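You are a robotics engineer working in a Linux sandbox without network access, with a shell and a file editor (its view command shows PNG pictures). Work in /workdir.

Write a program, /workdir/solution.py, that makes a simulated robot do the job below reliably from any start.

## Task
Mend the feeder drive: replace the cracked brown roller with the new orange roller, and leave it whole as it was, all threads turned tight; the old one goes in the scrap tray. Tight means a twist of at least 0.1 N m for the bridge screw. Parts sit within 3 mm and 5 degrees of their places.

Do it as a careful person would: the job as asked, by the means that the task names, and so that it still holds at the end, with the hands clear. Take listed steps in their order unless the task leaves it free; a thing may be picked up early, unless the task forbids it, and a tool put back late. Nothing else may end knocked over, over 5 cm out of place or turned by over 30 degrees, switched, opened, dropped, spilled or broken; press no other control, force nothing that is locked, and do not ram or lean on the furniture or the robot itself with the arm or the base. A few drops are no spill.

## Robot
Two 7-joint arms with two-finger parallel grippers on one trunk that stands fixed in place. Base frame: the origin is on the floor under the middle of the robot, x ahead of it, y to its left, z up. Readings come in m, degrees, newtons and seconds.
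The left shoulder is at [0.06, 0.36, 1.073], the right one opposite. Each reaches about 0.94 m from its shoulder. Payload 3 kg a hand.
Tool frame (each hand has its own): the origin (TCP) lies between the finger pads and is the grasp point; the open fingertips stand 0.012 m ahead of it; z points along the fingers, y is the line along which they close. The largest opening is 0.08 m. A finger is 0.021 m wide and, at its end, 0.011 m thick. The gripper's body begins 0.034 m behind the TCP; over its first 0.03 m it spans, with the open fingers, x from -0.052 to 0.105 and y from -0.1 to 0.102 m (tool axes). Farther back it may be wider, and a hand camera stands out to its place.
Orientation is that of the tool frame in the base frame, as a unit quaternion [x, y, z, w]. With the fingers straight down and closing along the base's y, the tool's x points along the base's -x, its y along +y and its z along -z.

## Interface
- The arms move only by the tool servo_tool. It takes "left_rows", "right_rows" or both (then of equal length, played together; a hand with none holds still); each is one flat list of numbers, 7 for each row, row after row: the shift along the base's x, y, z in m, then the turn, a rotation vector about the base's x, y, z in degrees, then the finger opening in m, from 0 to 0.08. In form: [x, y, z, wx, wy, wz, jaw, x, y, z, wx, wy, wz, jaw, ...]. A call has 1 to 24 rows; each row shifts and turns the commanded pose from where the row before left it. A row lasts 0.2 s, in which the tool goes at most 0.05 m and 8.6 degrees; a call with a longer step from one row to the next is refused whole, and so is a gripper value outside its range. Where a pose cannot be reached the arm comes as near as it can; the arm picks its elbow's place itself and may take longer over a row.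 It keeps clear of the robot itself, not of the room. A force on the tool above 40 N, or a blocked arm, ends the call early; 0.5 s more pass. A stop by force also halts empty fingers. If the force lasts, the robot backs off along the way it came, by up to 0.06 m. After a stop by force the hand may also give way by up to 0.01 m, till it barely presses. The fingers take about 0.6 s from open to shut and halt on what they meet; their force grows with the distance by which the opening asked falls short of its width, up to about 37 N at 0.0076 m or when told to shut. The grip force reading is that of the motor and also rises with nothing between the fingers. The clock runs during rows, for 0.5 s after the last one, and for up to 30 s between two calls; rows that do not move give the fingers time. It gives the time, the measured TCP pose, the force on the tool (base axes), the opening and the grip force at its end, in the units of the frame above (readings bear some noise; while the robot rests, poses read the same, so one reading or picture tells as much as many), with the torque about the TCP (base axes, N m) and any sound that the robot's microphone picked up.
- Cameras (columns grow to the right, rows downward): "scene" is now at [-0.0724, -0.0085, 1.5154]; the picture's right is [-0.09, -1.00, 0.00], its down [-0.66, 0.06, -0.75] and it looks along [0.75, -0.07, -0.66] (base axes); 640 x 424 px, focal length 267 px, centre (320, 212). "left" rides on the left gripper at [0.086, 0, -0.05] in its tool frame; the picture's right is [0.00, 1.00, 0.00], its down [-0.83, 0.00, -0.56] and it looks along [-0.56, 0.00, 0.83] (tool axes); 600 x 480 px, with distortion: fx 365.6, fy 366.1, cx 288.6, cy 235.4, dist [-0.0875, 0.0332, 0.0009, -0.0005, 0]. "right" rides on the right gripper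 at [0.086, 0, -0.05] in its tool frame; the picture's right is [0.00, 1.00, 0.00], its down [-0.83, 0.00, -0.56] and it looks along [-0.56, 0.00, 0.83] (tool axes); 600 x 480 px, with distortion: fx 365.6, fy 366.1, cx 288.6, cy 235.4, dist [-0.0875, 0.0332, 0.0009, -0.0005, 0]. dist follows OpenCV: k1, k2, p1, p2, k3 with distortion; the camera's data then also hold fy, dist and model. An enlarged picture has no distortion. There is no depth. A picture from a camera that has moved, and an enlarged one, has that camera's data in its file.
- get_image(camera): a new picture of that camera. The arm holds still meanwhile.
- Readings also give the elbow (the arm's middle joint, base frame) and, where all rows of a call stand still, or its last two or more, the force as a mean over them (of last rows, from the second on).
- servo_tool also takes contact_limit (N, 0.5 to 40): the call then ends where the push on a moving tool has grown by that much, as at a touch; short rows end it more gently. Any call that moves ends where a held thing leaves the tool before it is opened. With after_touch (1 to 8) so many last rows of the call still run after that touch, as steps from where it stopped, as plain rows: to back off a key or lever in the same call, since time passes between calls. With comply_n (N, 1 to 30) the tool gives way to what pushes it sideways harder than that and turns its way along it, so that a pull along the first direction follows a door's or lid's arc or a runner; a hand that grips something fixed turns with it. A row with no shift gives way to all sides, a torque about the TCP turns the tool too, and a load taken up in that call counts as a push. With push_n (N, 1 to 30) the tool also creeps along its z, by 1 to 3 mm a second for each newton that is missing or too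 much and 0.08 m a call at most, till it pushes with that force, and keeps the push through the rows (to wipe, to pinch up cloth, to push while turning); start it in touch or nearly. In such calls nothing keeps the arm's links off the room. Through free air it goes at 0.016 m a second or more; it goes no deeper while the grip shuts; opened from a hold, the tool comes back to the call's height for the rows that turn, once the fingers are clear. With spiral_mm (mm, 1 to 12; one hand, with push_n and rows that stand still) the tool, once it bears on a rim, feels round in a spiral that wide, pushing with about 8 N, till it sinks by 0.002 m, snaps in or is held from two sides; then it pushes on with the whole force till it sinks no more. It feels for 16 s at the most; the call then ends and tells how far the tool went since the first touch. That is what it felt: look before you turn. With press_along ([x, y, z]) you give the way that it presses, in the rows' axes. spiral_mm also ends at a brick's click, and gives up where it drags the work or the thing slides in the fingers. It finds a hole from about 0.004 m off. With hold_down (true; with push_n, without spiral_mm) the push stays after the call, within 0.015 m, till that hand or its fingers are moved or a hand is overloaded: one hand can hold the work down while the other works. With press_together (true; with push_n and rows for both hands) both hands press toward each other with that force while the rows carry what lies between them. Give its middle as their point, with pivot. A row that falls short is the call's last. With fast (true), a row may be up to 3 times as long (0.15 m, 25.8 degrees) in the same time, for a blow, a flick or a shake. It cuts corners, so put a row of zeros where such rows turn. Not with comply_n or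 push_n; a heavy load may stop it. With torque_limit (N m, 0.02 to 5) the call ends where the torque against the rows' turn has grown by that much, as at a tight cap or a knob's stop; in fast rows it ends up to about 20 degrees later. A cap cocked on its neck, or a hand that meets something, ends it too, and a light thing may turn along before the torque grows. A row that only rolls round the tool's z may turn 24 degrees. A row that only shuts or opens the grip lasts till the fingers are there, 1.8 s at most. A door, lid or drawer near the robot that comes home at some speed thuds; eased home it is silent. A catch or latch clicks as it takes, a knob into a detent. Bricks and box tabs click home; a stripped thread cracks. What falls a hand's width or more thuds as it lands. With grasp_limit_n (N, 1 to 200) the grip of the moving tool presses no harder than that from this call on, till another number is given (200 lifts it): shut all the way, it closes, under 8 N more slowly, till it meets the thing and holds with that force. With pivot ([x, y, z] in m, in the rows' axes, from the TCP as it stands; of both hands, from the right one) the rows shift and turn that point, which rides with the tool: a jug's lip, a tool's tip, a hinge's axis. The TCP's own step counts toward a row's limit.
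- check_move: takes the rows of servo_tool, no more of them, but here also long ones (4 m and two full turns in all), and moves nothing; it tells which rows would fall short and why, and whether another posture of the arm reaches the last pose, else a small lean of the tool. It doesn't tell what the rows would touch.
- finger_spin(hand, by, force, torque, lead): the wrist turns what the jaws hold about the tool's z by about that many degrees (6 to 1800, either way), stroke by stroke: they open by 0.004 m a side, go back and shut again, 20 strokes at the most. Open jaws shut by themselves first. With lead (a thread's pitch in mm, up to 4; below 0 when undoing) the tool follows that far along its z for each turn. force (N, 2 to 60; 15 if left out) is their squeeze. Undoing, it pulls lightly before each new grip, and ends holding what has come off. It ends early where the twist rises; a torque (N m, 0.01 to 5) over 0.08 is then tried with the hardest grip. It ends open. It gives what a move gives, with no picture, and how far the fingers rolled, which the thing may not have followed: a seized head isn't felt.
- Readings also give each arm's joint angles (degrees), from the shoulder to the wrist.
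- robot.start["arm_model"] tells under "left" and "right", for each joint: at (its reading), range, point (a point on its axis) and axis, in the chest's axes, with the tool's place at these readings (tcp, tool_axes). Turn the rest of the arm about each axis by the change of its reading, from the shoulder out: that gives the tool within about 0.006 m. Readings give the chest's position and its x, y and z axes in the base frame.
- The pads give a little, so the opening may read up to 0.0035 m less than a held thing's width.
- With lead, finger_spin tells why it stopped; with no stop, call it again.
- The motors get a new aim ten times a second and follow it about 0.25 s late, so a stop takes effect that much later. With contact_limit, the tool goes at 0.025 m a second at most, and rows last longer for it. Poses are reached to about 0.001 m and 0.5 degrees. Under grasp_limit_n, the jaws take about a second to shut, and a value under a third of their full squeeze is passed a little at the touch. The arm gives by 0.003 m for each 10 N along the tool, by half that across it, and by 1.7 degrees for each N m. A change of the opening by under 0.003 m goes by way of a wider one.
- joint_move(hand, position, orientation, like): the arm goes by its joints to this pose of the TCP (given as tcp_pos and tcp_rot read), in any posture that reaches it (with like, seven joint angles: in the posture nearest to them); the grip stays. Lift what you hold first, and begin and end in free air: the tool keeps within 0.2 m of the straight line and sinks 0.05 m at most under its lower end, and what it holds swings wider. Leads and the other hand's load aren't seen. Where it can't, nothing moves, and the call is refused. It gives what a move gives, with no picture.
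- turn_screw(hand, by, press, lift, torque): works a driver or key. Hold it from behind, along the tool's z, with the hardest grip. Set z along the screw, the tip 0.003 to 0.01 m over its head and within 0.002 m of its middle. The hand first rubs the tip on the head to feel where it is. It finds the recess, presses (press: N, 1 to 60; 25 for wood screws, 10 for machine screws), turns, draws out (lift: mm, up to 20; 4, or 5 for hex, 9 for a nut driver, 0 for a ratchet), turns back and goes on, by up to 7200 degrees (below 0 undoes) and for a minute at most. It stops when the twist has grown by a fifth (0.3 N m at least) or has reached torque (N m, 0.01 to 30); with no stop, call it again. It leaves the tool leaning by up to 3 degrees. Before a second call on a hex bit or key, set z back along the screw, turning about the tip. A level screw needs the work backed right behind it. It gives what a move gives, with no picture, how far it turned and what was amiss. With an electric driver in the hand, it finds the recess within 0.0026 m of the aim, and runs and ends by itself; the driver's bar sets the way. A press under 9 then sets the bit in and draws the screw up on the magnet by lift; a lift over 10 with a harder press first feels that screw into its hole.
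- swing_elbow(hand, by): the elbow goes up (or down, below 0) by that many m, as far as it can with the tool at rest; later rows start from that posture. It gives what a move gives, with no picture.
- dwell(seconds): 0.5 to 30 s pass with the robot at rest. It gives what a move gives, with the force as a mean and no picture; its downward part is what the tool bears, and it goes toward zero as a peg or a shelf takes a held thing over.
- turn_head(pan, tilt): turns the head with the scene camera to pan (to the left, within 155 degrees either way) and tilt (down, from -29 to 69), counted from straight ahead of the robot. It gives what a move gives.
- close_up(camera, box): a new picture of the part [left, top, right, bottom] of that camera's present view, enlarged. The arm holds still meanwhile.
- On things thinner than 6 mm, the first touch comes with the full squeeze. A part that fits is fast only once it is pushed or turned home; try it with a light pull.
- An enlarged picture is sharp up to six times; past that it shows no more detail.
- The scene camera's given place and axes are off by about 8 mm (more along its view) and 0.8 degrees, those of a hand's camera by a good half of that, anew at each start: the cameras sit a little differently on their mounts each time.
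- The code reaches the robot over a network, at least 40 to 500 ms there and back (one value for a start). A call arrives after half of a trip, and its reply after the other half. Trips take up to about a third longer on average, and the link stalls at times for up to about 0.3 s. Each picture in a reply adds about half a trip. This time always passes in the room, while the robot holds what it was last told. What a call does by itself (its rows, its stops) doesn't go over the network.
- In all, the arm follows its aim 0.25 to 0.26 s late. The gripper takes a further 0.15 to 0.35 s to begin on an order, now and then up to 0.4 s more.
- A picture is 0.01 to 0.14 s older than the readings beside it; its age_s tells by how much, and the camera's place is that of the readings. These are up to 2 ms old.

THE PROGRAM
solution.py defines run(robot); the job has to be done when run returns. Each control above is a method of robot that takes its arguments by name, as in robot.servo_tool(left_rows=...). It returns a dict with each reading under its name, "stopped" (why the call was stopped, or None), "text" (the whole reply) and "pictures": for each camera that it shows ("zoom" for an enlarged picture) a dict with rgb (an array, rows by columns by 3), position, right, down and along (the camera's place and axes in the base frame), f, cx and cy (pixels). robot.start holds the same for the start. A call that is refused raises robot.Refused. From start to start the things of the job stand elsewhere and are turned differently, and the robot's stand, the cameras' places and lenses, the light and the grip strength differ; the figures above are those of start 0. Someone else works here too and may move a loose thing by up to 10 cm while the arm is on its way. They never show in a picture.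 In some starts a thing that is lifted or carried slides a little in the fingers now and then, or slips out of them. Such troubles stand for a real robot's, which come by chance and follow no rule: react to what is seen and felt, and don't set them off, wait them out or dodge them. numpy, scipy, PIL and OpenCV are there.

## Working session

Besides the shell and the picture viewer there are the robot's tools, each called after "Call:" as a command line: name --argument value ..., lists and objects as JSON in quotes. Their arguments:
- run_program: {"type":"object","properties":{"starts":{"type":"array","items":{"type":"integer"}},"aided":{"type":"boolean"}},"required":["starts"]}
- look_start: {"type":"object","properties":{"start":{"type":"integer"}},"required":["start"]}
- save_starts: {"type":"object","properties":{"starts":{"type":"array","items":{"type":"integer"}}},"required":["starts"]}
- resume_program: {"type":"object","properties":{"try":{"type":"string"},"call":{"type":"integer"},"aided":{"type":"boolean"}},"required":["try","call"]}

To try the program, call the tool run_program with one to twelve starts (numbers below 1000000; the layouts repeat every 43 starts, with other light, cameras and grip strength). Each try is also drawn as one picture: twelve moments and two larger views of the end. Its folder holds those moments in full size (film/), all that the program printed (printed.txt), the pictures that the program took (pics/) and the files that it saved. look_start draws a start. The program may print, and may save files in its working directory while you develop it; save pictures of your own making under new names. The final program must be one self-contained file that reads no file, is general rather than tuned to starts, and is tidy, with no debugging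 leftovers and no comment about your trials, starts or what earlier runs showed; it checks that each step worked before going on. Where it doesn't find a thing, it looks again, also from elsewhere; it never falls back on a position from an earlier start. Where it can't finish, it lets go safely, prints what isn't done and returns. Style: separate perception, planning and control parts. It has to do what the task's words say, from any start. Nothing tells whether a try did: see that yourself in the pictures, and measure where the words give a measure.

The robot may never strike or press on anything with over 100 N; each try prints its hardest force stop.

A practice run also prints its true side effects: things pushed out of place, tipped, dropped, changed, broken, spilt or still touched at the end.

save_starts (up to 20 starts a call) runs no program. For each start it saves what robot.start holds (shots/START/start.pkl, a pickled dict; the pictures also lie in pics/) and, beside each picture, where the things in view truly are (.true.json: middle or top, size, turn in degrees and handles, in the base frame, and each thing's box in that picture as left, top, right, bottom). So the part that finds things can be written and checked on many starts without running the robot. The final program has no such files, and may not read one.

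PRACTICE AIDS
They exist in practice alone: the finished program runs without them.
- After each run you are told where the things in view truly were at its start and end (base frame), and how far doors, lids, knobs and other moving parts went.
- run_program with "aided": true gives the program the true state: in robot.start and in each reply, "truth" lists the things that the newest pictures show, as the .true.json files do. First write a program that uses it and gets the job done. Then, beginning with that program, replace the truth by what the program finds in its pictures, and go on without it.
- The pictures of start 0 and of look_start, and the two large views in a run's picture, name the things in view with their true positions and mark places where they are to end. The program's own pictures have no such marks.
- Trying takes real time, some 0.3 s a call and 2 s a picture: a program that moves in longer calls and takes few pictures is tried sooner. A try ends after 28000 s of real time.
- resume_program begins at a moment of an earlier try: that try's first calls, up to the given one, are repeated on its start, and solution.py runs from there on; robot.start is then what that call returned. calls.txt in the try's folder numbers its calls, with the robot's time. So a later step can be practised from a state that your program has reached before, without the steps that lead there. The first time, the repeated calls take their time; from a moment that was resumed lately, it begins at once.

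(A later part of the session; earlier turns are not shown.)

```bash
cd /workdir; sed -n 520,709p src/6_job.py; cat src/5_control.py
```

```text
        if part in self.stack:
            return
        self.pick_up_upright(hand, part)
        over_pin, hover = part.mouth - part.seat[2, 3], 0.022 if part is BRIDGE else 0.012
        view = self.sight_drive(hand, raised(part.seat, over_pin + hover) @ inv(hand.held))
        hand.held = need(fit_held(view, part, hand.aim, hand.held), f"the {part.name} has shifted in the fingers")
        if lean_of(hand.held) > 8:
            raise Setback(f"the {part.name} has tipped in the fingers")
        for seated in tries(self.drive @ part.seat @ inv(hand.held), (0.0014, 0.001), 0.0017, 18):
            hand.trim(raised(seated, over_pin + 0.003))
            hand.feel(raised(seated, -0.004), 7, 0.003, comply_n=2)
            if hand.aim[2, 3] - seated[2, 3] < min(0.003, over_pin / 2):
                hand.release(part.jaw)
                self.stack.append(part)
                return hand.move(raised(hand.aim, 0.04), 0.01, rest=0)
            hand.feel(at_height(hand.aim, seated[2, 3] + over_pin + 0.003), 10, comply_n=2)
        raise Setback(f"the {part.name} doesn't go on its pin")

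    def over_tray(self, height):
        self.left.travel(need(self.layout.over("left", TRAY, height, OLD_ROLLER.jaw), "the tray is out of reach"))

    def look_into_tray(self):
        """Measures where the tray is; tells whether the cracked roller lies in it."""
        self.over_tray(0.12)
        view = self.left.look()
        self.places[TRAY] = need(spot(view, TRAY, around(self.places[TRAY], 0.13)), "the tray isn't where it was")
        return holds_roller(view, self.places[TRAY])

    def scrap_old_roller(self):
        hand = self.left
        if OLD_ROLLER not in self.places and self.look_into_tray():
            return hand.park()
        self.pick_up(hand, OLD_ROLLER)
        self.look_into_tray()
        self.over_tray(0.05)
        hand.feel(at_height(hand.aim, BENCH + OLD_ROLLER.grip), 4)
        hand.release(OLD_ROLLER.jaw)
        if not self.look_into_tray():
            raise Setback("the cracked roller isn't in the tray")
        hand.park()

    # ---- The screwdriver

    def sight_driver(self):
        """Measures where the screwdriver stands in its holder, after standing it there if it has fallen."""
        hand = self.right
        for _ in range(4):
            before = self.places[DRIVER] = self.places.pop(HOLDER, self.places.get(DRIVER))
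            tool = need(self.layout.over("right", DRIVER, DRIVER_GRIP, 0.06), "the screwdriver is out of reach")
            hand.travel(raised(tool, 0.06), 0.06)
            view = hand.look()
            found = find_cap(view, before)
            if found is None:
                self.places[HOLDER] = self.places.pop(DRIVER)
                self.note_holder(view)
                self.retrieve_driver()
            else:
                self.places[DRIVER] = found
                if norm((found - before)[:3, 3]) < 0.01:
                    return pose(apply(found, (0, 0, DRIVER_GRIP)), tool[:3, :3])
        raise Setback("the screwdriver doesn't stand in its holder")

    def note_holder(self, view):
        found = find_holder(view, self.places[HOLDER])
        if found is not None:
            self.places[HOLDER] = found

    def take_driver(self):
        hand, tool = self.right, self.sight_driver()
        hand.move(raised(tool, 0.045), rest=0)
        hand.descend(tool, DRIVER)
        hand.pinch(DRIVER.name, HANDLE_WIDTH)
        self.holster_yaw = hand.yaw
        self.places[HOLDER] = self.places.pop(DRIVER)
        hand.load, hand.held = DRIVER, pose((0, 0, DRIVER_GRIP - 0.003))
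        hand.feel(raised(tool, HOLDER_TOP + SLIDE + 0.01), 15, 0.005, comply_n=3)
        if hand.gap < HANDLE_WIDTH[0] and self.holster_driver(raised(tool, 0.02)):
            raise Setback("the screwdriver slid in the fingers")

    def measure_tip(self):
        """Finds the tip in the tool's frame: its depth by a touch on the bare bench, its direction from the camera."""
        hand = self.right
        length = hand.held[2, 3]
        bare = [(x, 0, length, 0.012) for x in (0, -0.02, -0.04)] + hand_shape(0.03)
        tool = upright((0, 0, BENCH + length), 0)
        tool = need(self.layout.free_spot("right", bare, tool, hand.aim), "no room on the bench")
        hand.travel(raised(tool, SLIDE))
        if not hand.feel(raised(tool, -0.015), 3, 0.002):
            raise Setback("the screwdriver's tip doesn't reach the bench")
        hand.held[2, 3] = hand.height
        hand.move(raised(hand.aim, 0.015), rest=2)
        hand.aim = hand.actual
        guess, camera = apply(hand.aim, hand.held[:3, 3]), hand.mount[:3, 3]
        view = hand.look_closely(guess)
        ray = hand.aim[:3, :3].T @ view.ray(need(tip_pixel(view, guess), "can't see the screwdriver's tip"))
        hand.held = pose(camera + ray * (hand.held[2, 3] - camera[2]) / ray[2])
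        hand.move(raised(hand.aim, 0.015), rest=0)
        return hand.held[:3, 3]

    def ready_driver(self):
        """Has the screwdriver in the hand, gripped anew if it has slid off its handle. Returns its tip."""
        hand = self.right
        for _ in range(3):
            if hand.load is not DRIVER:
                self.take_driver()
            tip = self.measure_tip()
            if hand.gap > HANDLE_WIDTH[0]:
                return tip
            self.return_driver()
        raise Setback("the screwdriver keeps sliding in the fingers")

    def tighten_screws(self):
        for screw in SCREWS:
            if screw not in self.stack:
                self.return_driver()
                self.put_in(screw)
            for _ in range(5):
                if screw not in self.tight:
                    self.tighten(screw)
            if screw not in self.tight:
                self.stack.remove(screw)
                raise Setback("a screw doesn't get tight")

    def tighten(self, screw):
        """One stroke: the tip drops into the recess as it turns, and goes on in small steps till the twist is there."""
        hand, u, pressing = self.right, screw.seat[0, 3], {"push_n": 10, "hold_down": True}
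        tip = self.ready_driver()
        self.sight_drive(hand, axis_upright(tip, (u, 0, 0.075), 110))
        hand.move(axis_upright(tip, apply(self.drive, (u, 0, HEAD_TOP + 0.008)), 130))
        hand.trim(raised(hand.aim, -0.005))
        hand.play([hand.row()] * 6, **pressing)
        hand.play(hand.rows_to_roll(-110, step=8), torque_limit=0.2, **pressing)
        for _ in range(10):
            hand.play(hand.rows_to_roll(-6) + [hand.row()] * 3, **pressing)
            if hand.reading("moment")[2] > TWIST:
                self.tight.add(screw)
                break
        hand.play(hand.rows_to_roll(3) + [hand.row()] * 2, **pressing)
        if hand.feel(raised(hand.aim, 0.015), 16, 0.005):
            raise Setback("the screwdriver sticks in the screw")

    def holster_driver(self, bottom):
        """Lowers the held screwdriver into its holder, toward a pose of the hand. Tells whether it went in."""
        hand = self.right
        for tool in tries(bottom, (0.0025, 0.0025), 0.003, 20):
            hand.move(at_height(tool, hand.aim[2, 3]))
            over = hand.aim
            hand.feel(tool, 7, comply_n=2)
            if hand.aim[2, 3] - tool[2, 3] < 0.02:
                hand.release(0.06)
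                self.places[DRIVER] = self.places.pop(HOLDER)
                hand.move(hand.aim @ pose((0, 0, -0.06)), rest=0)
                return True
            hand.feel(at_height(hand.aim, over[2, 3]), 15, comply_n=3)
        return False

    def retrieve_driver(self):
        """Takes the fallen screwdriver across its handle, and tips the hand to stand it in its holder."""
        hand, hole = self.right, self.places[HOLDER][:3, 3]
        self.pick_up(hand, FALLEN)
        for _ in range(3):
            if hand.gap < 0.02 or apply(hand.held, FALLEN_TIP)[2] < 0 or not is_flat(hand.aim @ hand.held):
                self.lay_down(hand)
                self.pick_up(hand, FALLEN)
        tip = apply(hand.held, FALLEN_TIP)
        yaw = heading(hole - SHOULDERS["right"]) - 50 + 180 * (tip[0] < 0)  # aslant to the arm, as the wrist needs
        bottom = axis_upright(tip, hole + (0, 0, 0.02), yaw)
        aloft = within_reach("right", upright((*bottom[:2, 3], BENCH + 0.32), yaw))
        hand.travel(aloft)
        hand.move(raised(bottom, HOLDER_TOP))
        stands = self.holster_driver(bottom)
        hand.move(raised(hand.aim, 0.06))
        hand.move(aloft)
        if not stands:
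            raise Setback("the screwdriver doesn't go into its holder")

    def return_driver(self):
        hand = self.right
        if hand.load is DRIVER:
            in_holder = axis_upright(self.measure_tip(), (0, 0, -0.002), self.holster_yaw)
            hand.travel(raised(self.places[HOLDER] @ in_holder, HOLDER_TOP + 0.025) @ pose((0, 0.035, 0)))
            self.note_holder(hand.look())
            bottom = self.places[HOLDER] @ in_holder
            if not self.holster_driver(bottom):
                raise Setback("the screwdriver doesn't go into its holder")
        self.sight_driver()


def run(robot):
    Job(robot).run()
# ======================================================================================================================
# Control
# ======================================================================================================================

class Setback(Exception):
    """A step didn't work out. It may be tried again after a fresh look."""


class Lost(Setback):
    """A thorough search hasn't turned up a part."""


def need(value, lack):
    if value is None:
        raise Setback(lack)
    return value


class Hand:
    """One arm with its gripper and its camera."""

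    def __init__(self, robot, side, layout):
        self.robot, self.side, self.layout = robot, side, layout
        self.reply = robot.start
        self.aim = self.measured
        self.jaw = min(0.08, self.gap)
        self.load, self.held = None, None  # the thing in the fingers, and its pose in the tool's frame
        self.mishap = self.aim  # where the hand was at the last setback
        self.mount = inv(self.aim) @ View(robot.start["pictures"][side]).frame
        self.register(robot.start["pictures"][side])
        self.calibrated = False

    # ---- Readings

    def reading(self, name):
        return np.array(self.reply[f"{self.side}_{name}"], float)

    @property
    def measured(self):
        return pose(self.reading("tcp_pos"), Rotation.from_quat(self.reading("tcp_rot")).as_matrix())

    @property
    def actual(self):
        """Where the hand most likely is: the arm misses its aim by more than the readings are off."""
        return pose(0.2 * self.aim[:3, 3] + 0.8 * self.measured[:3, 3], self.measured[:3, :3])

    @property
    def gap(self):
        return float(self.reading("finger_gap"))

    @property
    def height(self):
        return self.aim[2, 3] - BENCH

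    @property
    def yaw(self):
        return hand_yaw(self.side, self.aim)

    @property
    def roll_to_middle(self):
        """The turn about the vertical that brings the right wrist to the middle of its range."""
        return self.reading("joint angles")[6] - np.mean(self.robot.start["arm_model"][self.side]["range"][6])

    # ---- The camera

    def register(self, picture):
        """Sets the camera's place on the hand by where the finger pads show in a picture."""
        pads = fit_pads(View(picture, self.mount), np.eye(4), self.gap)
        if pads is not None:
            self.mount = inv(pads) @ self.mount

    def picture(self):
        self.aim = self.actual
        return self.robot.get_image(camera=self.side)["pictures"][self.side]

    def view_of(self, picture):
        view = View(picture, self.aim @ self.mount)
        view.mask_fingers(self.aim, self.gap)
        return view

    def look(self):
        return self.view_of(self.picture())

    def look_closely(self, point, scale=5):
        """An enlarged view of a point, at so many pixels to the millimetre."""
        view = View(self.robot.start["pictures"][self.side], self.aim @ self.mount)
        half = view.size / 2 * np.clip(view.focal[0] / norm(point - view.frame[:3, 3]) / (1000 * scale), 1 / 6, 0.9)
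        middle = np.clip(view.project(point), half, view.size - half)
        box = np.r_[middle - half, middle + half].tolist()
        return View(self.robot.close_up(camera=self.side, box=box)["pictures"]["zoom"], view.frame)

    # ---- Motion

    def play(self, rows, **options):
        """Plays rows; tells whether they ran to their end."""
        for first in range(0, len(rows), 24):
            batch = np.array(rows[first:first + 24])
            self.reply = self.robot.servo_tool(**{f"{self.side}_rows": batch.ravel().tolist()}, **options)
            for row in batch:
                self.aim = pose(self.aim[:3, 3] + row[:3], twist(row[:6])[:3, :3] @ self.aim[:3, :3])
            yielded = options.keys() & {"comply_n", "push_n"} or "out of reach" in self.reply["text"]
            if yielded or self.reply["stopped"]:
                self.aim = self.measured
            self.check_load()
            if self.reply["stopped"]:
                return False
        return True

    def row(self, shift=(0, 0, 0), rotation=(0, 0, 0)):
        return np.r_[shift, rotation, self.jaw]

    def rows_between(self, start, end, step):
        poses = [start] + glide(self.side, start, end, step)
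        return [self.row(after[:3, 3] - before[:3, 3],
                         Rotation.from_matrix(after[:3, :3] @ before[:3, :3].T).as_rotvec(degrees=True))
                for before, after in zip(poses, poses[1:])]

    def rows_to_roll(self, angle, rise=0, step=24):
        count = int(abs(angle) / step) + 1
        return [self.row((0, 0, rise / count), (0, 0, angle / count))] * count

    def arrive(self, rows, target):
        if not self.play(rows):
            raise Setback(f"the {self.side} hand was stopped on its way")
        if 0.002 < norm(self.aim[:3, 3] - target[:3, 3]) < 0.03:
            self.play(self.rows_between(self.aim, target, 0.01) + [self.row()])
        if norm(self.measured[:3, 3] - target[:3, 3]) > 0.01:
            raise Setback(f"the {self.side} hand can't get where it should")

    def move(self, target, step=0.02, rest=1):
        self.arrive(self.rows_between(self.aim, target, step) + [self.row()] * rest, target)

    def settle(self, target):
        """Takes up what the arm has missed a pose by."""
        for _ in range(3):
            self.aim = self.actual
            self.move(target, rest=0)
            if norm((self.measured - target)[:3, 3]) < 0.002:
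                return

    def trim(self, target):
        self.move(target, 0.01)
        self.settle(target)

    def travel(self, target, jaw=None):
        """Goes to a pose in free air, over whatever is in the way."""
        if abs(self.reading("joint angles")[2]) > 60 and self.load is not DRIVER:
            self.unwind()
        jaw = self.jaw if jaw is None else jaw
        shape = hand_shape(max(jaw, self.gap))
        if self.load is DRIVER:
            shape.append((*apply(self.held, (0, 0, SLIDE)), 0.01))
        elif self.load is not None:
            shape += footprint(self.load, self.held)
        heights = self.aim[2, 3], target[2, 3]
        floor = min(heights) if self.load else min(max(heights), BENCH + 0.2)
        corners, rows = [self.aim] + self.layout.route(self.side, shape, self.aim, target, floor), []
        for start, end in zip(corners, corners[1:]):
            rows += self.rows_between(start, end, 0.02 if self.load else 0.03)
            self.jaw = jaw
        self.arrive(rows + [self.row()] * 2, target)

    def feel(self, target, force, step=0.004, **options):
        """Goes gently toward a pose; tells whether it met something on the way."""
        return not self.play(self.rows_between(self.aim, target, step), contact_limit=force, **options)

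    def descend(self, target, thing, slack=0):
        """Brings the open fingers down round a thing. With some slack, they may stop that much short."""
        self.feel(target, 5)
        short = self.aim[2, 3] - target[2, 3]
        if short > max(slack, 0.0035):
            raise Setback(f"something is in the way of the {thing.name}")
        if short > 0.0035:
            self.move(raised(self.aim, 0.0005), rest=0)

    def roll(self, angle, rise=0):
        self.arrive(self.rows_to_roll(angle, rise), raised(self.aim, rise))

    def park(self):
        if norm(self.aim - parked(self.side)) > 0.05:
            self.travel(parked(self.side))

    def unwind(self):
        """Brings an elbow that has strayed to one side back over the shoulder, with the hand well above the bench."""
        self.play(self.rows_between(self.aim, at_height(self.aim, BENCH + 0.38), 0.02))
        if self.height > 0.33:
            tool = parked(self.side)
            self.reply = self.robot.joint_move(
                hand=self.side, position=tool[:3, 3].tolist(),
                orientation=Rotation.from_matrix(tool[:3, :3]).as_quat().tolist(),
                like=list(self.robot.start[f"{self.side}_joint angles"]))
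            self.aim = self.measured
            self.check_load()

    # ---- The fingers

    def grip(self, jaw):
        self.jaw = jaw
        self.play([self.row()] * 2)

    def pinch(self, thing, width):
        self.grip(0)
        self.check_grip(thing, width)

    def check_grip(self, thing, width):
        if not width[0] < self.gap < width[1]:
            raise Setback(f"the fingers missed the {thing}")

    def lift(self, thing, held, height):
        """Takes up what has been pinched, unless it holds fast."""
        if self.feel(raised(self.aim, height), 7):
            raise Setback(f"the {thing.name} doesn't lift")
        self.load, self.held = thing, held

    def release(self, jaw):
        self.load = None
        self.grip(jaw)

    def let_go(self):
        """Lowers whatever is still in the fingers till it rests on something, and opens them."""
        if self.load is not None:
            self.load, lifted = None, self.aim
            self.feel(at_height(self.aim, BENCH), 5)
            self.grip(self.gap + 0.015)
            self.move(lifted)

    def check_load(self):
        if self.load is not None and self.gap < 0.002:
            lost, self.load = self.load, None
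            raise Setback(f"the {lost.name} slipped out of the fingers")
```

```bash
cd /workdir; cat src/2_things.py; cat dev/ed.py; cat /tmp/x.py; cat dev/e2.py; cat dev/D.sh; cat dev/lib.py
```

```text
# ======================================================================================================================
# The things: a thing's frame lies in the middle of its underside
# ======================================================================================================================

BENCH = 0.74
AREA = ((0.45, 1.1), (-0.62, 0.52))
BITE = 0.0065  # from the grasp point to where the pads bear


@dataclass(eq=False)
class Thing:
    name: str
    top: np.ndarray  # points that cover it from above
    colour: str = ""


@dataclass
class Piece:
    """A convex piece of a part."""
    corners: np.ndarray
    colour: str
    marks: list = ()  # polygons that show on its top or on its underside, each with its colour


@dataclass(eq=False, kw_only=True)
class Part(Thing):
    """A thing that can be picked up from wherever it lies."""
    pieces: list  # from the bottom up
    grip: float  # height of the grasp point over its underside
    width: tuple  # the least and the most that the opening may be while it is held
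    jaw: float  # the opening that fits round it on its seat
    rests: list  # the tilts, about its y and x axes, in which it may come to rest
    steady: float  # the tilt from which it surely drops back upright
    wobble: float = 8  # how far it may be tilted from the nearest of its rests
    poise: float = 0.08  # how much it counts for a pose that it lies flat
    slides: tuple = (0,)  # how far along its y axis it may be gripped from its middle
    seat: np.ndarray = None  # its pose on the drive
    mouth: float = 0.055  # height over the bench at which it meets its pin or hole

    @property
    def height(self):
        return self.top[0, 2]

    @property
    def radius(self):
        return self.top[:, :2].max(axis=0).min()

    @property
    def oblong(self):
        return self.top[:, :2].max() > 2 * self.radius

    @cached_property
    def corners(self):
        return np.vstack([piece.corners for piece in self.pieces])

    @property
    def waist(self):
        """The point that belongs between the pads, however it lies."""
        return np.array([0, 0, self.grip - BITE])

    def lowest(self, frame):
        return apply(frame, self.corners)[:, 2].min()


def slab(length, width, height):
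    return grid(np.arange(-length / 2, length / 2 + 1e-6, 0.002),
                np.arange(-width / 2, width / 2 + 1e-6, 0.002), height)


def disc(radius, height):
    points = slab(2 * radius, 2 * radius, height)
    return points[norm(points[:, :2], axis=1) <= radius]


PLATE_TOP, GUIDE_TOP, PIN_TOP, BRIDGE_TOP, HEAD_TOP = 0.016, 0.03, 0.055, 0.051, 0.056
ROLLER_PIN, POSTS = 0.0225, (0.07, -0.07)
STROKE, LEAD = 244, 0.0007  # what the fingers turn a screw by in one grip, and how far that moves it
THREAD = 1200  # what a screw takes at the least before its head comes down on the bridge
TWIST = 0.27  # N m that a screw is tightened to
HOLDER_TOP, DRIVER_GRIP, CAP_MIDDLE, DRIVER_TOP = 0.07, 0.183, 0.196, 0.209
HANDLE_WIDTH = (0.025, 0.036)
SLIDE = 0.03  # how far the screwdriver can slide down in the fingers before it drops

BLOCK = Thing("black block", slab(0.02, 0.044, 0.038) - (0.096, 0, 0))
DRIVE = Thing("feeder drive", np.vstack([
    slab(0.22, 0.11, PLATE_TOP), BLOCK.top, slab(0.012, 0.024, GUIDE_TOP) + (0, 0.04, 0),
    disc(0.023, 0.04) - (ROLLER_PIN, 0, 0), *(disc(0.009, 0.047) + (u, 0, 0) for u in POSTS),
    *(disc(0.004, PIN_TOP) + (u, 0, 0) for u in (ROLLER_PIN, -ROLLER_PIN))]))
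TRAY = Thing("scrap tray", slab(0.13, 0.1, 0.03), "red")
HOLDER = Thing("holder", disc(0.04, HOLDER_TOP))
DRIVER = Thing("screwdriver", np.vstack([HOLDER.top, disc(0.018, DRIVER_TOP)]), "yellow")


def ring(name, colour, radius, height, core, **fields):
    marks = [(circle(core, (0, 0, z), 20), "any") for z in (0, height)]
    return Part(name, disc(radius, height), colour, rests=[(0, tilt) for tilt in (0, 20, 45, 70, 90)], steady=45,
                pieces=[Piece(cylinder(radius - 0.0002, 0.0003, height - 0.0003), colour, marks)], **fields)


BRIDGE = Part("bridge", np.vstack([slab(0.016, 0.022, 0.019), slab(0.164, 0.024, 0.004)]), "black",
              pieces=[Piece(grid((-0.082, 0.082), (-0.012, 0.012), (0, 0.004)), "any",
                            [(rectangle((-0.082, 0.082), (-0.012, 0.012), 0.004), "any")] +
                            [(circle(0.004, (x, 0, z), 20), "dark")
                             for x in (*POSTS, ROLLER_PIN, -ROLLER_PIN) for z in (0, 0.004)]),
                      Piece(grid((-0.0076, 0.0076), (-0.011, 0.011), (0.004, 0.0192)), "dark")],
              seat=flat((0, 0, 0.047)), grip=0.0228, width=(0.0123, 0.0183), jaw=0.03,
              rests=[(0, 0), (8, 0), (17, 0), (0, 25), (0, 90), (8, 90), (-8, 90), (0, 180), (11, 180)], steady=60)
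SPACER = ring("spacer", "yellow", 0.01, 0.009, 0.0043, seat=flat((ROLLER_PIN, 0, 0.037)),
              grip=0.0135, width=(0.0156, 0.0216), jaw=0.032)
OLD_ROLLER, NEW_ROLLER = (
    ring(name, colour, 0.018, 0.018, 0.009, seat=flat((ROLLER_PIN, 0, 0.019), 65),
         grip=0.017, width=(0.031, 0.039), jaw=0.046)
    for name, colour in (("cracked roller", "brown"), ("new roller", "orange")))
SCREWS = [Part("screw", disc(0.006, 0.0124),
               pieces=[Piece(np.vstack([circle(0.002), cylinder(0.00285, 0.001, 0.0084)]), "any",
                             [(circle(0.002, count=12), "any")]),
                       Piece(np.vstack([cylinder(0.00535, 0.0084, 0.0113), circle(0.0043, (0, 0, 0.0124))]), "any",
                             [(circle(0.00535, (0, 0, 0.0084)), "any"), (circle(0.0043, (0, 0, 0.0124)), "any")])],
               seat=flat((u, 0, 0.047)), grip=0.0168, width=(0.0065, 0.0135), jaw=0.019, mouth=BRIDGE_TOP,
               rests=[(0, tilt) for tilt in (0, 71, 180)], steady=8, wobble=1, poise=0) for u in POSTS]


def barrel(colour, *sections):
    """A round piece of the lying screwdriver, from pairs of a distance toward its tip and a radius."""
    return Piece(apply(DRIVER_AXIS, np.vstack([circle(radius, (0, 0, along), 16) for along, radius in sections])),
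                 colour)


DRIVER_AXIS = pose((0, 0, 0.016), turn("x", -93.5))
FALLEN_TIP = apply(DRIVER_AXIS, (0, 0, 0.164))
FALLEN = Part("fallen screwdriver",
              np.vstack([slab(0.032, 0.104, 0.032) + (0, 0.005, 0), slab(0.004, 0.108, 0.014) + (0, 0.11, 0)]),
              "black", pieces=[barrel("yellow", (-0.031, 0.016), (-0.04, 0.0135), (-0.046, 0.005)),
                               barrel("any", (0.057, 0.0027), (0.163, 0.0027)),
                               barrel("yellow", (0.033, 0.013), (0.053, 0.0135), (0.057, 0.01)),
                               barrel("dark", (0.032, 0.013), (0.012, 0.016), (-0.031, 0.016))],
              grip=0.017, width=(0.002, 0.036), jaw=0.04, slides=(0, 0.02, -0.02, 0.04, 0.08, 0.11),
              rests=[(0, tilt) for tilt in (0, -8, -16, 10, 25)], steady=60, poise=0.2)

G,T,V,P,C,J=['/workdir/src/'+f for f in ('1_geometry.py','2_things.py','3_perception.py','4_planning.py','5_control.py','6_job.py')]
def sub(f,a,b,n=1):
    s=open(f).read(); assert s.count(a)>=1,(f,a); open(f,'w').write(s.replace(a,b) if n==0 else s.replace(a,b,n))
def between(f,a,b,new):
    s=open(f).read(); i=s.index(a); j=s.index(b,i) if b else len(s); open(f,'w').write(s[:i]+new+s[j:])
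SEED = 11
def PLAN(u):
    return {'screwdriver': [u(.1, .6), u(.03, .7), u(.2, .9)]}
def KEEP(self, S): return S[:2] + S[13:15]
_CAP = 800

# emulated drops inside the whole job
import zlib
_drop = {'left': None, 'plan': {}}
_play = Hand.play
def play(self, rows, **o):
    name = self.load and self.load.name
    if name is None: _drop['left'] = None
    elif _drop['left'] is None and _drop['plan'].get(name):
        _drop['left'] = _drop['plan'][name].pop(0) or 9
    if name and _drop['left'] is not None and not o.keys() & {'push_n', 'contact_limit'}:
        rows = [np.array(r) for r in rows]
        for k, r in enumerate(rows):
            _drop['left'] -= norm(r[:3])
            if _drop['left'] < 0:
                rows = rows[:k + 4]
                for q in rows[max(0, k - 1):]: q[6] = self.gap + 0.006
                _drop['left'] = None; lost = self.load; self.load = None
                _play(self, rows); self.grip(0)
                print('dropped', lost.name, _state['n'])
                raise Setback('the %s slipped (emulated)' % lost.name)
    return _play(self, rows, **o)
Hand.play = play
_steps = Job.steps
def steps(self):
    rng = np.random.default_rng(zlib.crc32(self.robot.start['pictures']['scene']['rgb'].tobytes()) + SEED)
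    _drop['plan'] = PLAN(lambda a, b: rng.uniform(a, b))
    return KEEP(self, _steps(self))
Job.steps = steps
#!/bin/bash
# D.sh run from to : log with the driver's truth only
python3 - "$@" <<'P'
import sys,re
run,a,b=sys.argv[1],int(sys.argv[2]),int(sys.argv[3]); n=0; last=None
for l in open(f'/workdir/runs/{run}/log.txt'):
    l=l.rstrip(); m=re.match(r'(\d+) ',l)
    if m: n=int(m.group(1))
    if not a<=n<=b or 'fit fit_' in l or 'withdraw' in l or 'search' in l: continue
    if l.strip().startswith('T:'):
        t=re.search(r'screwdc (\[[^\]]*\] \S+)',l)
        if t and t.group(1)!=last: last=t.group(1); print('        TRUE',last)
        continue
    l=re.sub(r' t\d+ ',' ',l); l=re.sub(r'Mz \S+ ','',l); l=re.sub(r'stopped in (row \d+) \(right hand\)',r'\1',l)
    print(l[:165])
P
import sys,glob; sys.path.insert(0,'/workdir/dev')
import data, pickle
from PIL import Image,ImageDraw
for f in sorted(glob.glob('/workdir/src/[1-6]_*.py')): exec(compile(open(f).read(),f,'exec'))
np.set_printoptions(precision=4,suppress=True,linewidth=170)
def draw(view,frame,edges,k=3,pad=25,size=None,text=''):
    px=view.project(apply(frame,edges[:,:3])); lo=np.maximum(px.min(0)-pad,0).astype(int); hi=np.minimum(px.max(0)+pad,view.size).astype(int)
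    if size: k=min(size[0]/(hi[0]-lo[0]),size[1]/(hi[1]-lo[1]))
    im=Image.fromarray(view.image[lo[1]:hi[1],lo[0]:hi[0]].astype(np.uint8)); im=im.resize((int(im.width*k),int(im.height*k)),Image.BICUBIC); d=ImageDraw.Draw(im)
    for u,v in (px-lo)*k: d.ellipse([u-1,v-1,u+1,v+1],fill=(0,255,255))
    d.text((3,3),text,fill=(255,255,0)); return im
def sheet(ims,cols,out='/workdir/m.png'):
    w=max(i.width for i in ims); h=max(i.height for i in ims); W=Image.new('RGB',(cols*w,h*((len(ims)+cols-1)//cols)))
    for k,im in enumerate(ims): W.paste(im,(k%cols*w,k//cols*h))
    W.save(out)

MOUNT=pose([.086,0,-.05],Rotation.from_matrix(np.array([[0,1,0],[-.8272,0,-.5619],[-.5619,0,.8272]]).T).as_matrix())
def handview(p,gap=.08):
    v=View(p)
    if '_right' in p['file'] or '_left' in p['file']: v.mask_fingers(v.frame@inv(MOUNT),gap)
    return v
def runviews(run):
    """[(meta, View)] for the hand pictures of a run"""
    import json
    meta=pickle.load(open(f'/workdir/runs/{run}/meta.pkl','rb'))
    files=[f for f in sorted(glob.glob(f'/workdir/runs/{run}/pics/*.png')) if '/000_' not in f and ('_right' in f or '_left' in f or ('_zoom' in f and data.pic(f)['position'][2]<1.35))]
    out=[]
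    for (n,m),f in zip(sorted(meta.items()),files):
        aim=pose((m['aim'][:3,3]),m['measured'][:3,:3]); v=View(data.pic(f),aim@m['mount']); v.file=f
        if '_zoom' not in f: v.mask_fingers(aim,m['gap'])
        m['n']=n; m['aim']=aim; out.append((m,v))
    return out
THINGS={t.name:t for t in list(globals().values()) if isinstance(t,Thing)}; THINGS['screw']=SCREWS[0]; THINGS['screw2']=SCREWS[1]
def layout_of(run,which=-1):
    meta=pickle.load(open(f'/workdir/runs/{run}/meta.pkl','rb')); ms=[meta[k] for k in sorted(meta)]
    zs=[f for f in sorted(glob.glob(f'/workdir/runs/{run}/pics/*zoom.png'))]
    L=Layout(); L.places.update({THINGS[k]:v for k,v in ms[which]['places'].items()})
    import os
    if os.path.exists(f'/workdir/runs/{run}/clutter.npy'): L.clutter=np.load(f'/workdir/runs/{run}/clutter.npy')
    else:
        v=View(data.pic(zs[1])); P={THINGS[k]:v_ for k,v_ in ms[3]['places'].items()}; P[DRIVE]=ms[2]['places']['feeder drive']
        v.frame[:3,3]-=(spot(v,DRIVE)-P[DRIVE])[:3,3]*(1,1,0); L.clutter=clutter(v,P)
    return L
def topmap(L,text='',k=2):
    H=L.clutter; im=np.full(H.shape+(3,),200,np.uint8); im[H==NO_BENCH]=60; im[H==LOW]=(120,120,220); im[H==TALL]=(40,40,160)
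    im[(overreach('right',CELLS)>0)&(H==0)]=150; im[(abs(overreach('left',CELLS)-.05)<.003)]=(0,160,0)
    for t,f in L.places.items(): im[cells_of(apply(f,t.top))]=(220,60,30)
    im=Image.fromarray(im[::-1,::-1]).resize((H.shape[1]*k,H.shape[0]*k),0); ImageDraw.Draw(im).text((3,3),text,fill=(255,255,0)); return im
```

```bash
cd /workdir; grep -n "^def \|^class " src/3_perception.py; sed -n '/^def find_drive/,/^def /p' src/3_perception.py; cat src/1_geometry.py | sed -n 1,40p; python3 dev/S.py 074
```

```text
5:class View:
80:def line(start, end, count=9):
84:def clues_for(thing):
112:def search(view, clues, area, yaws, step, doubted, level):
148:def around(frame, span):
152:def spot(view, thing, area=AREA, doubted=()):
169:def segments(starts, ends, tint, spacing):
179:def loop(corners, tint, spacing=0.004):
184:def spacing_in(view, frame):
188:def outline(view, frame, points, tint):
193:def averted(view, frame, edges, margin=0):
199:def drive_edges(view, frame, closed):
211:def part_edges(view, frame, pieces):
227:def pad_edges(gap):
235:def crosswise(directions):
239:def in_picture(view, frame, edges):
246:def strength(steps):
250:def contrast(steps, edges):
255:def best_shift(view, frame, edges, freedom):
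271:def trace(view, frame, edges, reach):
284:def fit(view, guess, edges, freedom):
311:def best_fit(view, guesses, edges, freedom, least):
323:def fit_drive(view, guess, closed, tilt=0.1):
328:def anchored_edges(view, pieces, anchor, local):
334:def fit_part(view, pieces, anchor, local, freedom):
341:def fit_resting(view, part, guess, span):
352:def supports(part, point):
363:def sinks_into(part, place, drive):
368:def colour_spot(part, place):
374:def colour_met(view, part, place):
382:def bearings(view, point):
397:def lengthwise(view, part, point, tilt, bearings):
405:def postures(view, part, point, drive):
427:def locate(view, part, point, drive, witness=None):
442:def lookalikes(view, part, middle, span):
468:def agree(part, first, second):
475:def confirm(view, part, place):
481:def fit_held(view, part, tool, held):
491:def find_cap(view, near):
505:def tip_pixel(view, guess):
522:def fit_pads(view, tool, gap):
528:def find_drive(view, guess, closed, tilt=0.1):
536:def holes(view, near):
546:def find_holder(view, near):
554:def hole_rows(view, middle, span):
568:def holds_roller(view, tray):
581:def silhouettes(view, places):
589:def clutter(view, places):
def find_drive(view, guess, closed, tilt=0.1):
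    found = fit_drive(view, guess, closed, tilt)
    if found is None:
        guess = spot(view, DRIVE, around(guess, 0.13))
        found = None if guess is None else fit_drive(view, guess, closed, tilt)
    return found


def holes(view, near):
"""Mend the feeder drive: swap its cracked roller for the new one.

The fingers undo and run in the two bridge screws, and the screwdriver tightens them. What comes off the drive
waits on the bench beside it. Lengths are in metres and angles in degrees; a pose is a 4 x 4 matrix.
"""
from dataclasses import dataclass
from functools import cached_property
from itertools import combinations, product

import cv2
import numpy as np
from numpy.linalg import inv, norm
from scipy.ndimage import distance_transform_edt, gaussian_filter1d, maximum_filter, maximum_filter1d
from scipy.spatial import ConvexHull
from scipy.spatial.distance import cdist
from scipy.spatial.transform import Rotation


# ======================================================================================================================
# Geometry
# ======================================================================================================================

def pose(position=(0, 0, 0), rotation=np.eye(3)):
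    matrix = np.eye(4)
    matrix[:3, :3], matrix[:3, 3] = rotation, position
    return matrix


def turn(axis, angle):
    return Rotation.from_euler(axis, angle, degrees=True).as_matrix()


def flat(position, yaw=0):
    return pose(position, turn("z", yaw))


def twist(step):
    return pose(step[:3], Rotation.from_rotvec(step[3:], degrees=True).as_matrix())


start21
   38:dropped screwdriver 38
   38:tighten the screws: the screwdriver slipped (emulated)
   42:tighten the screws: the right hand can't get where it should
   77:tighten the screws: something is in the way of the fallen screwdriver
   90:tighten the screws: something is in the way of the fallen screwdriver
   101:tighten the screws: something is in the way of the fallen screwdriver
   110:tighten the screws: something is in the way of the fallen screwdriver
   121:tighten the screws: something is in the way of the fallen screwdriver
   126:Not done: tighten the screws; put the screwdriver back
start26
   22:bring the drive within reach: lost sight of the drive
   27:bring the drive within reach: lost sight of the drive
   32:bring the drive within reach: lost sight of the drive
   37:bring the drive within reach: lost sight of the drive
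   42:bring the drive within reach: lost sight of the drive
   47:bring the drive within reach: lost sight of the drive
   52:bring the drive within reach: lost sight of the drive
   57:Not done: bring the drive within reach; tighten the screws; put the screwdriver back
start29
   23:dropped screwdriver 23
   23:tighten the screws: the screwdriver slipped (emulated)
   117:tighten the screws: the screwdriver doesn't go into its holder
   151:dropped screwdriver 151
   151:tighten the screws: the screwdriver slipped (emulated)
   162:tighten the screws: something is in the way of the fallen screwdriver
   171:tighten the screws: something is in the way of the fallen screwdriver
   180:tighten the screws: something is in the way of the fallen screwdriver
   189:tighten the screws: something is in the way of the fallen screwdriver
   194:Not done: tighten the screws; put the screwdriver back
start30
   26:dropped screwdriver 26
   26:tighten the screws: the screwdriver slipped (emulated)
   85:dropped screwdriver 85
   85:tighten the screws: the screwdriver slipped (emulated)
   167:tighten the screws: the screwdriver doesn't go into its holder
   205:dropped screwdriver 205
   205:tighten the screws: the screwdriver slipped (emulated)
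start32
   39:dropped screwdriver 39
   39:tighten the screws: the screwdriver slipped (emulated)
   43:40N
   43:tighten the screws: the right hand was stopped on its way
   95:dropped screwdriver 95
   95:tighten the screws: the screwdriver slipped (emulated)
   110:tighten the screws: something is in the way of the fallen screwdriver
   187:dropped screwdriver 187
   187:tighten the screws: the screwdriver slipped (emulated)
   276:tighten the screws: the screwdriver doesn't go into its holder
   372:TIME CAP
start33
   40:dropped screwdriver 40
   40:tighten the screws: the screwdriver slipped (emulated)
   51:tighten the screws: something is in the way of the fallen screwdriver
   60:tighten the screws: something is in the way of the fallen screwdriver
   69:tighten the screws: something is in the way of the fallen screwdriver
   78:tighten the screws: something is in the way of the fallen screwdriver
   87:tighten the screws: something is in the way of the fallen screwdriver
   96:tighten the screws: something is in the way of the fallen screwdriver
   101:Not done: tighten the screws; put the screwdriver back
```

```bash
cd /workdir; dev/D.sh 074_start26 1 40 | cut -c1-170; cat dev/debug.py
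```

```text
1 l survey.overviews.travel [ 450.8  451.9 1081.9] y-0/0.2 F [0.3, 0.3, 0.4] g 0.0799 j-6,-26,-6
2 r survey.overviews.travel [ 449.  -450.7 1079.7] y0/0.0 F [0.4, -0.2, -0.3] g 0.08 j0,-27,-12
3 turn_head None look_over_bench.survey.overviews
4 get_image scene look_over_bench.survey.overviews
5 close_up scene look_over_bench.survey.overviews
6 l look_over_bench.calibrate.travel [723.8 121.8 989.8] y-22/0.3 F [0.6, -0.6, -0.5] g 0.0602 j14,32,8
7 get_image left look_over_bench.calibrate
        TRUE [832, -256, 846] -107.0/87
8 l look_over_bench.calibrate.travel [728.5 103.2 883.2] y-41/0.3 F [0.7, -1.0, 0.3] g 0.0602 j13,42,10
9 get_image left look_over_bench.calibrate
      mount left [ 87.6  -5.5 -47.8] [-33.84   0.27  89.96]
10 l look_over_bench.calibrate.travel [730.3 104.  885.7] y-10/0.3 F [-0.6, 0.7, 0.1] g 0.0602 j17,42,4
11 get_image left look_over_bench.calibrate
      mount left [ 87.7  -5.6 -47.7] [-33.93   0.29  89.91]
12 l survey.overviews.travel [ 449.5  450.5 1081.9] y-0/0.3 F [-0.9, 0.6, 0.3] g 0.0602 j-4,-27,-8
13 close_up scene look_over_bench.survey.overviews
===== 13 bring the drive within reach
14 r slide_drive.calibrate.travel [682.   60.7 937.9] y-23/0.1 F [-0.2, 0.5, -0.2] g 0.0598 j32,45,3
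15 r slide_drive.calibrate.travel [695.7  88.8 987.8] y-24/0.2 F [-0.2, -0.1, 0.0] g 0.0598 j34,51,2
16 get_image right pull_drive_near.slide_drive.calibrate
17 r slide_drive.calibrate.travel [709.5  89.3 885.4] y-41/0.3 F [0.3, 0.2, 0.1] g 0.0598 j35,60,-0
18 get_image right pull_drive_near.slide_drive.calibrate
      mount right [ 91.4  -0.3 -51.1] [-34.02  -0.04  90.88]
19 r slide_drive.calibrate.travel [728.7 103.3 884.7] y-10/12.1 F [-0.3, 0.2, -0.8] g 0.0598 j36,60,-0
20 get_image right pull_drive_near.slide_drive.calibrate
      mount right [ 91.3  -0.3 -51.3] [-33.88  -0.06  90.87]
21 r slide_drive.sight_drive.travel [767.9  87.8 859.7] y-25/32.9 F [0.1, -0.2, 0.0] g 0.0301 j45,66,-16
22 get_image right pull_drive_near.slide_drive.sight_drive
!!! Trying to bring the drive within reach: lost sight of the drive
26 r slide_drive.sight_drive.travel [771.9  85.1 860.1] y-25/32.9 F [0.4, -0.5, 0.7] g 0.0301 j45,66,-16
27 get_image right pull_drive_near.slide_drive.sight_drive
!!! Trying to bring the drive within reach: lost sight of the drive
31 r slide_drive.sight_drive.travel [767.   86.9 861.1] y-25/33.3 F [0.1, -0.1, -0.2] g 0.0301 j45,65,-16
32 get_image right pull_drive_near.slide_drive.sight_drive
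!!! Trying to bring the drive within reach: lost sight of the drive
36 r slide_drive.sight_drive.travel [767.7  88.2 858.6] y-25/32.9 F [0.6, 0.3, -0.2] g 0.0301 j45,66,-16
37 get_image right pull_drive_near.slide_drive.sight_drive
!!! Trying to bring the drive within reach: lost sight of the drive


# ---- development only
import pickle, sys, traceback
np.set_printoptions(precision=4, suppress=True, linewidth=170)
_LOG = open('log.txt', 'w')
_print = print
def log(*a):
    _LOG.write(' '.join(str(x) for x in a) + '\n'); _LOG.flush()
def print(*a):
    log('!!!', *a); _print(*a)
def _who():
    return '.'.join([f.name for f in traceback.extract_stack()[:-2] if (f.name in vars(Job) and f.name not in ('run','attempt')) or f.name in ('travel','feel','grip','roll','move')][-3:])
_state = {'n': 0, 'truth': {}, 'job': None}
def _truth(r):
    for t in r.get('truth') or []:
        if 'centre' in t: _state['truth'].setdefault(t['name'], []); 
    return '; '.join('%s %s %s/%s' % (t['name'].split()[-1][:6] + t['name'][0], np.round(np.array(t['centre']) * 1e3).astype(int).tolist(), t.get('yaw'), t.get('tilt')) for t in r.get('truth') or [] if 'centre' in t and not any(k in t['name'] for k in ('leaflet', 'sprocket', 'radio')))
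class _Spy:
    def __init__(s, robot): s._r = robot; s.start = robot.start; s.Refused = robot.Refused
    def __getattr__(s, name):
        def call(**k):
            r = getattr(s._r, name)(**k); _state['n'] += 1
            side = 'left' if 'left_rows' in k or k.get('camera') == 'left' else 'right'
            extra = [l for l in r['text'].split('\n') if not l.startswith(('left_', 'right_', 'chest', 'head', 't:', 'left joints', 'right joints', 'truth', 'stops so far', 'picture'))]
            if name == 'servo_tool':
                M = pose(r[side + '_tcp_pos'], Rotation.from_quat(r[side + '_tcp_rot']).as_matrix())
                log(_state['n'], side[0], _who(), 't%.0f' % r['t'], np.round(M[:3, 3] * 1e3, 1), 'y%.0f/%.1f' % (hand_yaw(side, M), lean_of(M)), 'F', r[side + '_wrist_force'], 'Mz', r[side + '_moment'][2], 'g', r[side + '_finger_gap'], 'j%.0f,%.0f,%.0f' % tuple(r[side + '_joint angles'][:3]), ' | '.join(extra).replace("; the commanded pose now lies on the row's line, as far along as the tool got", '').replace('the force on the tool changed by as much as was asked', 'touch'))
                if 'push_n' in k or 'torque_limit' in k: log('      T:', _truth(r))
            else:
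                log(_state['n'], name, k.get('camera'), _who()); log('      T:', _truth(r))
                j = _state['job']
                if j and k.get('camera') in ('left', 'right'):
                    h = getattr(j, side); _state.setdefault('meta', {})[_state['n']] = dict(aim=h.aim.copy(), mount=h.mount.copy(), gap=h.gap, measured=h.measured, who=_who(), held=h.held, load=h.load and h.load.name, places={t.name + ('2' if t is SCREWS[1] else ''): f for t, f in j.places.items()}, stack=[p.name for p in j.stack], truth=r.get('truth'))
                    pickle.dump(_state['meta'], open('meta.pkl', 'wb'))
            return r
        return call
_fit, _search = fit, search
def fit(view, guess, edges, freedom):
    T, q = _fit(view, guess, edges, freedom)
    if not _quiet and sys._getframe(1).f_code.co_name not in ('fit_pads', '<listcomp>') and sys._getframe(2).f_code.co_name != 'fit_pads': log('      fit', sys._getframe(2 if sys._getframe(1).f_code.co_name == 'best_fit' else 1).f_code.co_name, np.round(T[:3, 3] * 1e3, 1), 'y%.1f/%.1f q%.2f' % (yaw_of(T), tilt_of(T), q), 'd', np.round((inv(guess) @ T)[:3, 3] * 1e3, 1))
    return T, q
_register = Hand.register
def register(self, picture):
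    _register(self, picture); log('      mount', self.side, np.round(self.mount[:3, 3] * 1e3, 1), np.round(Rotation.from_matrix(self.mount[:3, :3]).as_euler('xyz', degrees=True), 2))
Hand.register = register
_locate = locate
def locate(view, part, *a):
    global _quiet
    _quiet = True; T = _locate(view, part, *a); _quiet = False
    log('      locate', part.name, None if T is None else (np.round(apply(T, (0, 0, part.height / 2)) * 1e3, 1), 'y%.0f/%.0f q%.2f' % (yaw_of(T), tilt_of(T), _fit(view, T, part_edges(view, T, part.pieces), (.002, .002, 1e-5, 1e-5, 1e-5, 1e-5))[1]))); return T
_quiet = False
def search(view, clues, *a, **k):
    T, q = _search(view, clues, *a, **k); log('      search', clues[0][0], np.round(T[:3, 3] * 1e3), 'y%.0f q%.2f' % (yaw_of(T), q)); return T, q
_THINGS = {t.name: t for t in globals().values() if isinstance(t, Thing)}
class _P(pickle.Pickler):
    def persistent_id(s, o): return o.name if isinstance(o, Thing) else '#robot' if isinstance(o, _Spy) else None
class _U(pickle.Unpickler):
    def persistent_load(s, k): return _state['robot'] if k == '#robot' else _THINGS[k]
    def find_class(s, m, n): return globals()[n] if n in ('Job', 'Hand', 'Layout', 'View') else super().find_class(m, n)
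_attempt = Job.attempt
def attempt(self, name, step):
    log('=====', _state['n'], name); return _attempt(self, name, step)
Job.attempt = attempt
def run(robot):
    _state['robot'] = robot = _Spy(robot); _state['job'] = job = Job(robot); job.run()
_free = Layout.free_spot
def free_spot(self, *a, **k):
    np.save('clutter.npy', self.clutter); return _free(self, *a, **k)
Layout.free_spot = free_spot
import time as _time
_T0 = _time.time(); _CAP = 1400
_picture = Hand.picture
def _capped(f):
    def g(self, *a, **k):
        if _time.time() - _state.setdefault('t0', _time.time()) > _CAP: print('TIME CAP'); raise _Cap()
        return f(self, *a, **k)
    return g
class _Cap(BaseException): pass
Hand.picture = _capped(Hand.picture); Hand.look_closely = _capped(Hand.look_closely)
def run(robot):
    _state['t0'] = _time.time(); _state['robot'] = robot = _Spy(robot); _state['job'] = job = Job(robot)
    try: job.run()
    except _Cap: pass
    _print('real %.0f s, calls %d' % (_time.time() - _state['t0'], _state['n']))
_find_holder = find_holder
def find_holder(view, near):
    T = _find_holder(view, near); s, d = holes(view, apply(near, (0, 0, HOLDER_TOP))); k = norm(s[:, :2] - near[:2, 3], axis=1) < .03
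    log('      holder', np.round(near[:2, 3] * 1e3, 1), np.round(s[k, :2] * 1e3, 1).tolist(), np.round(d[k], 2)); return T
```

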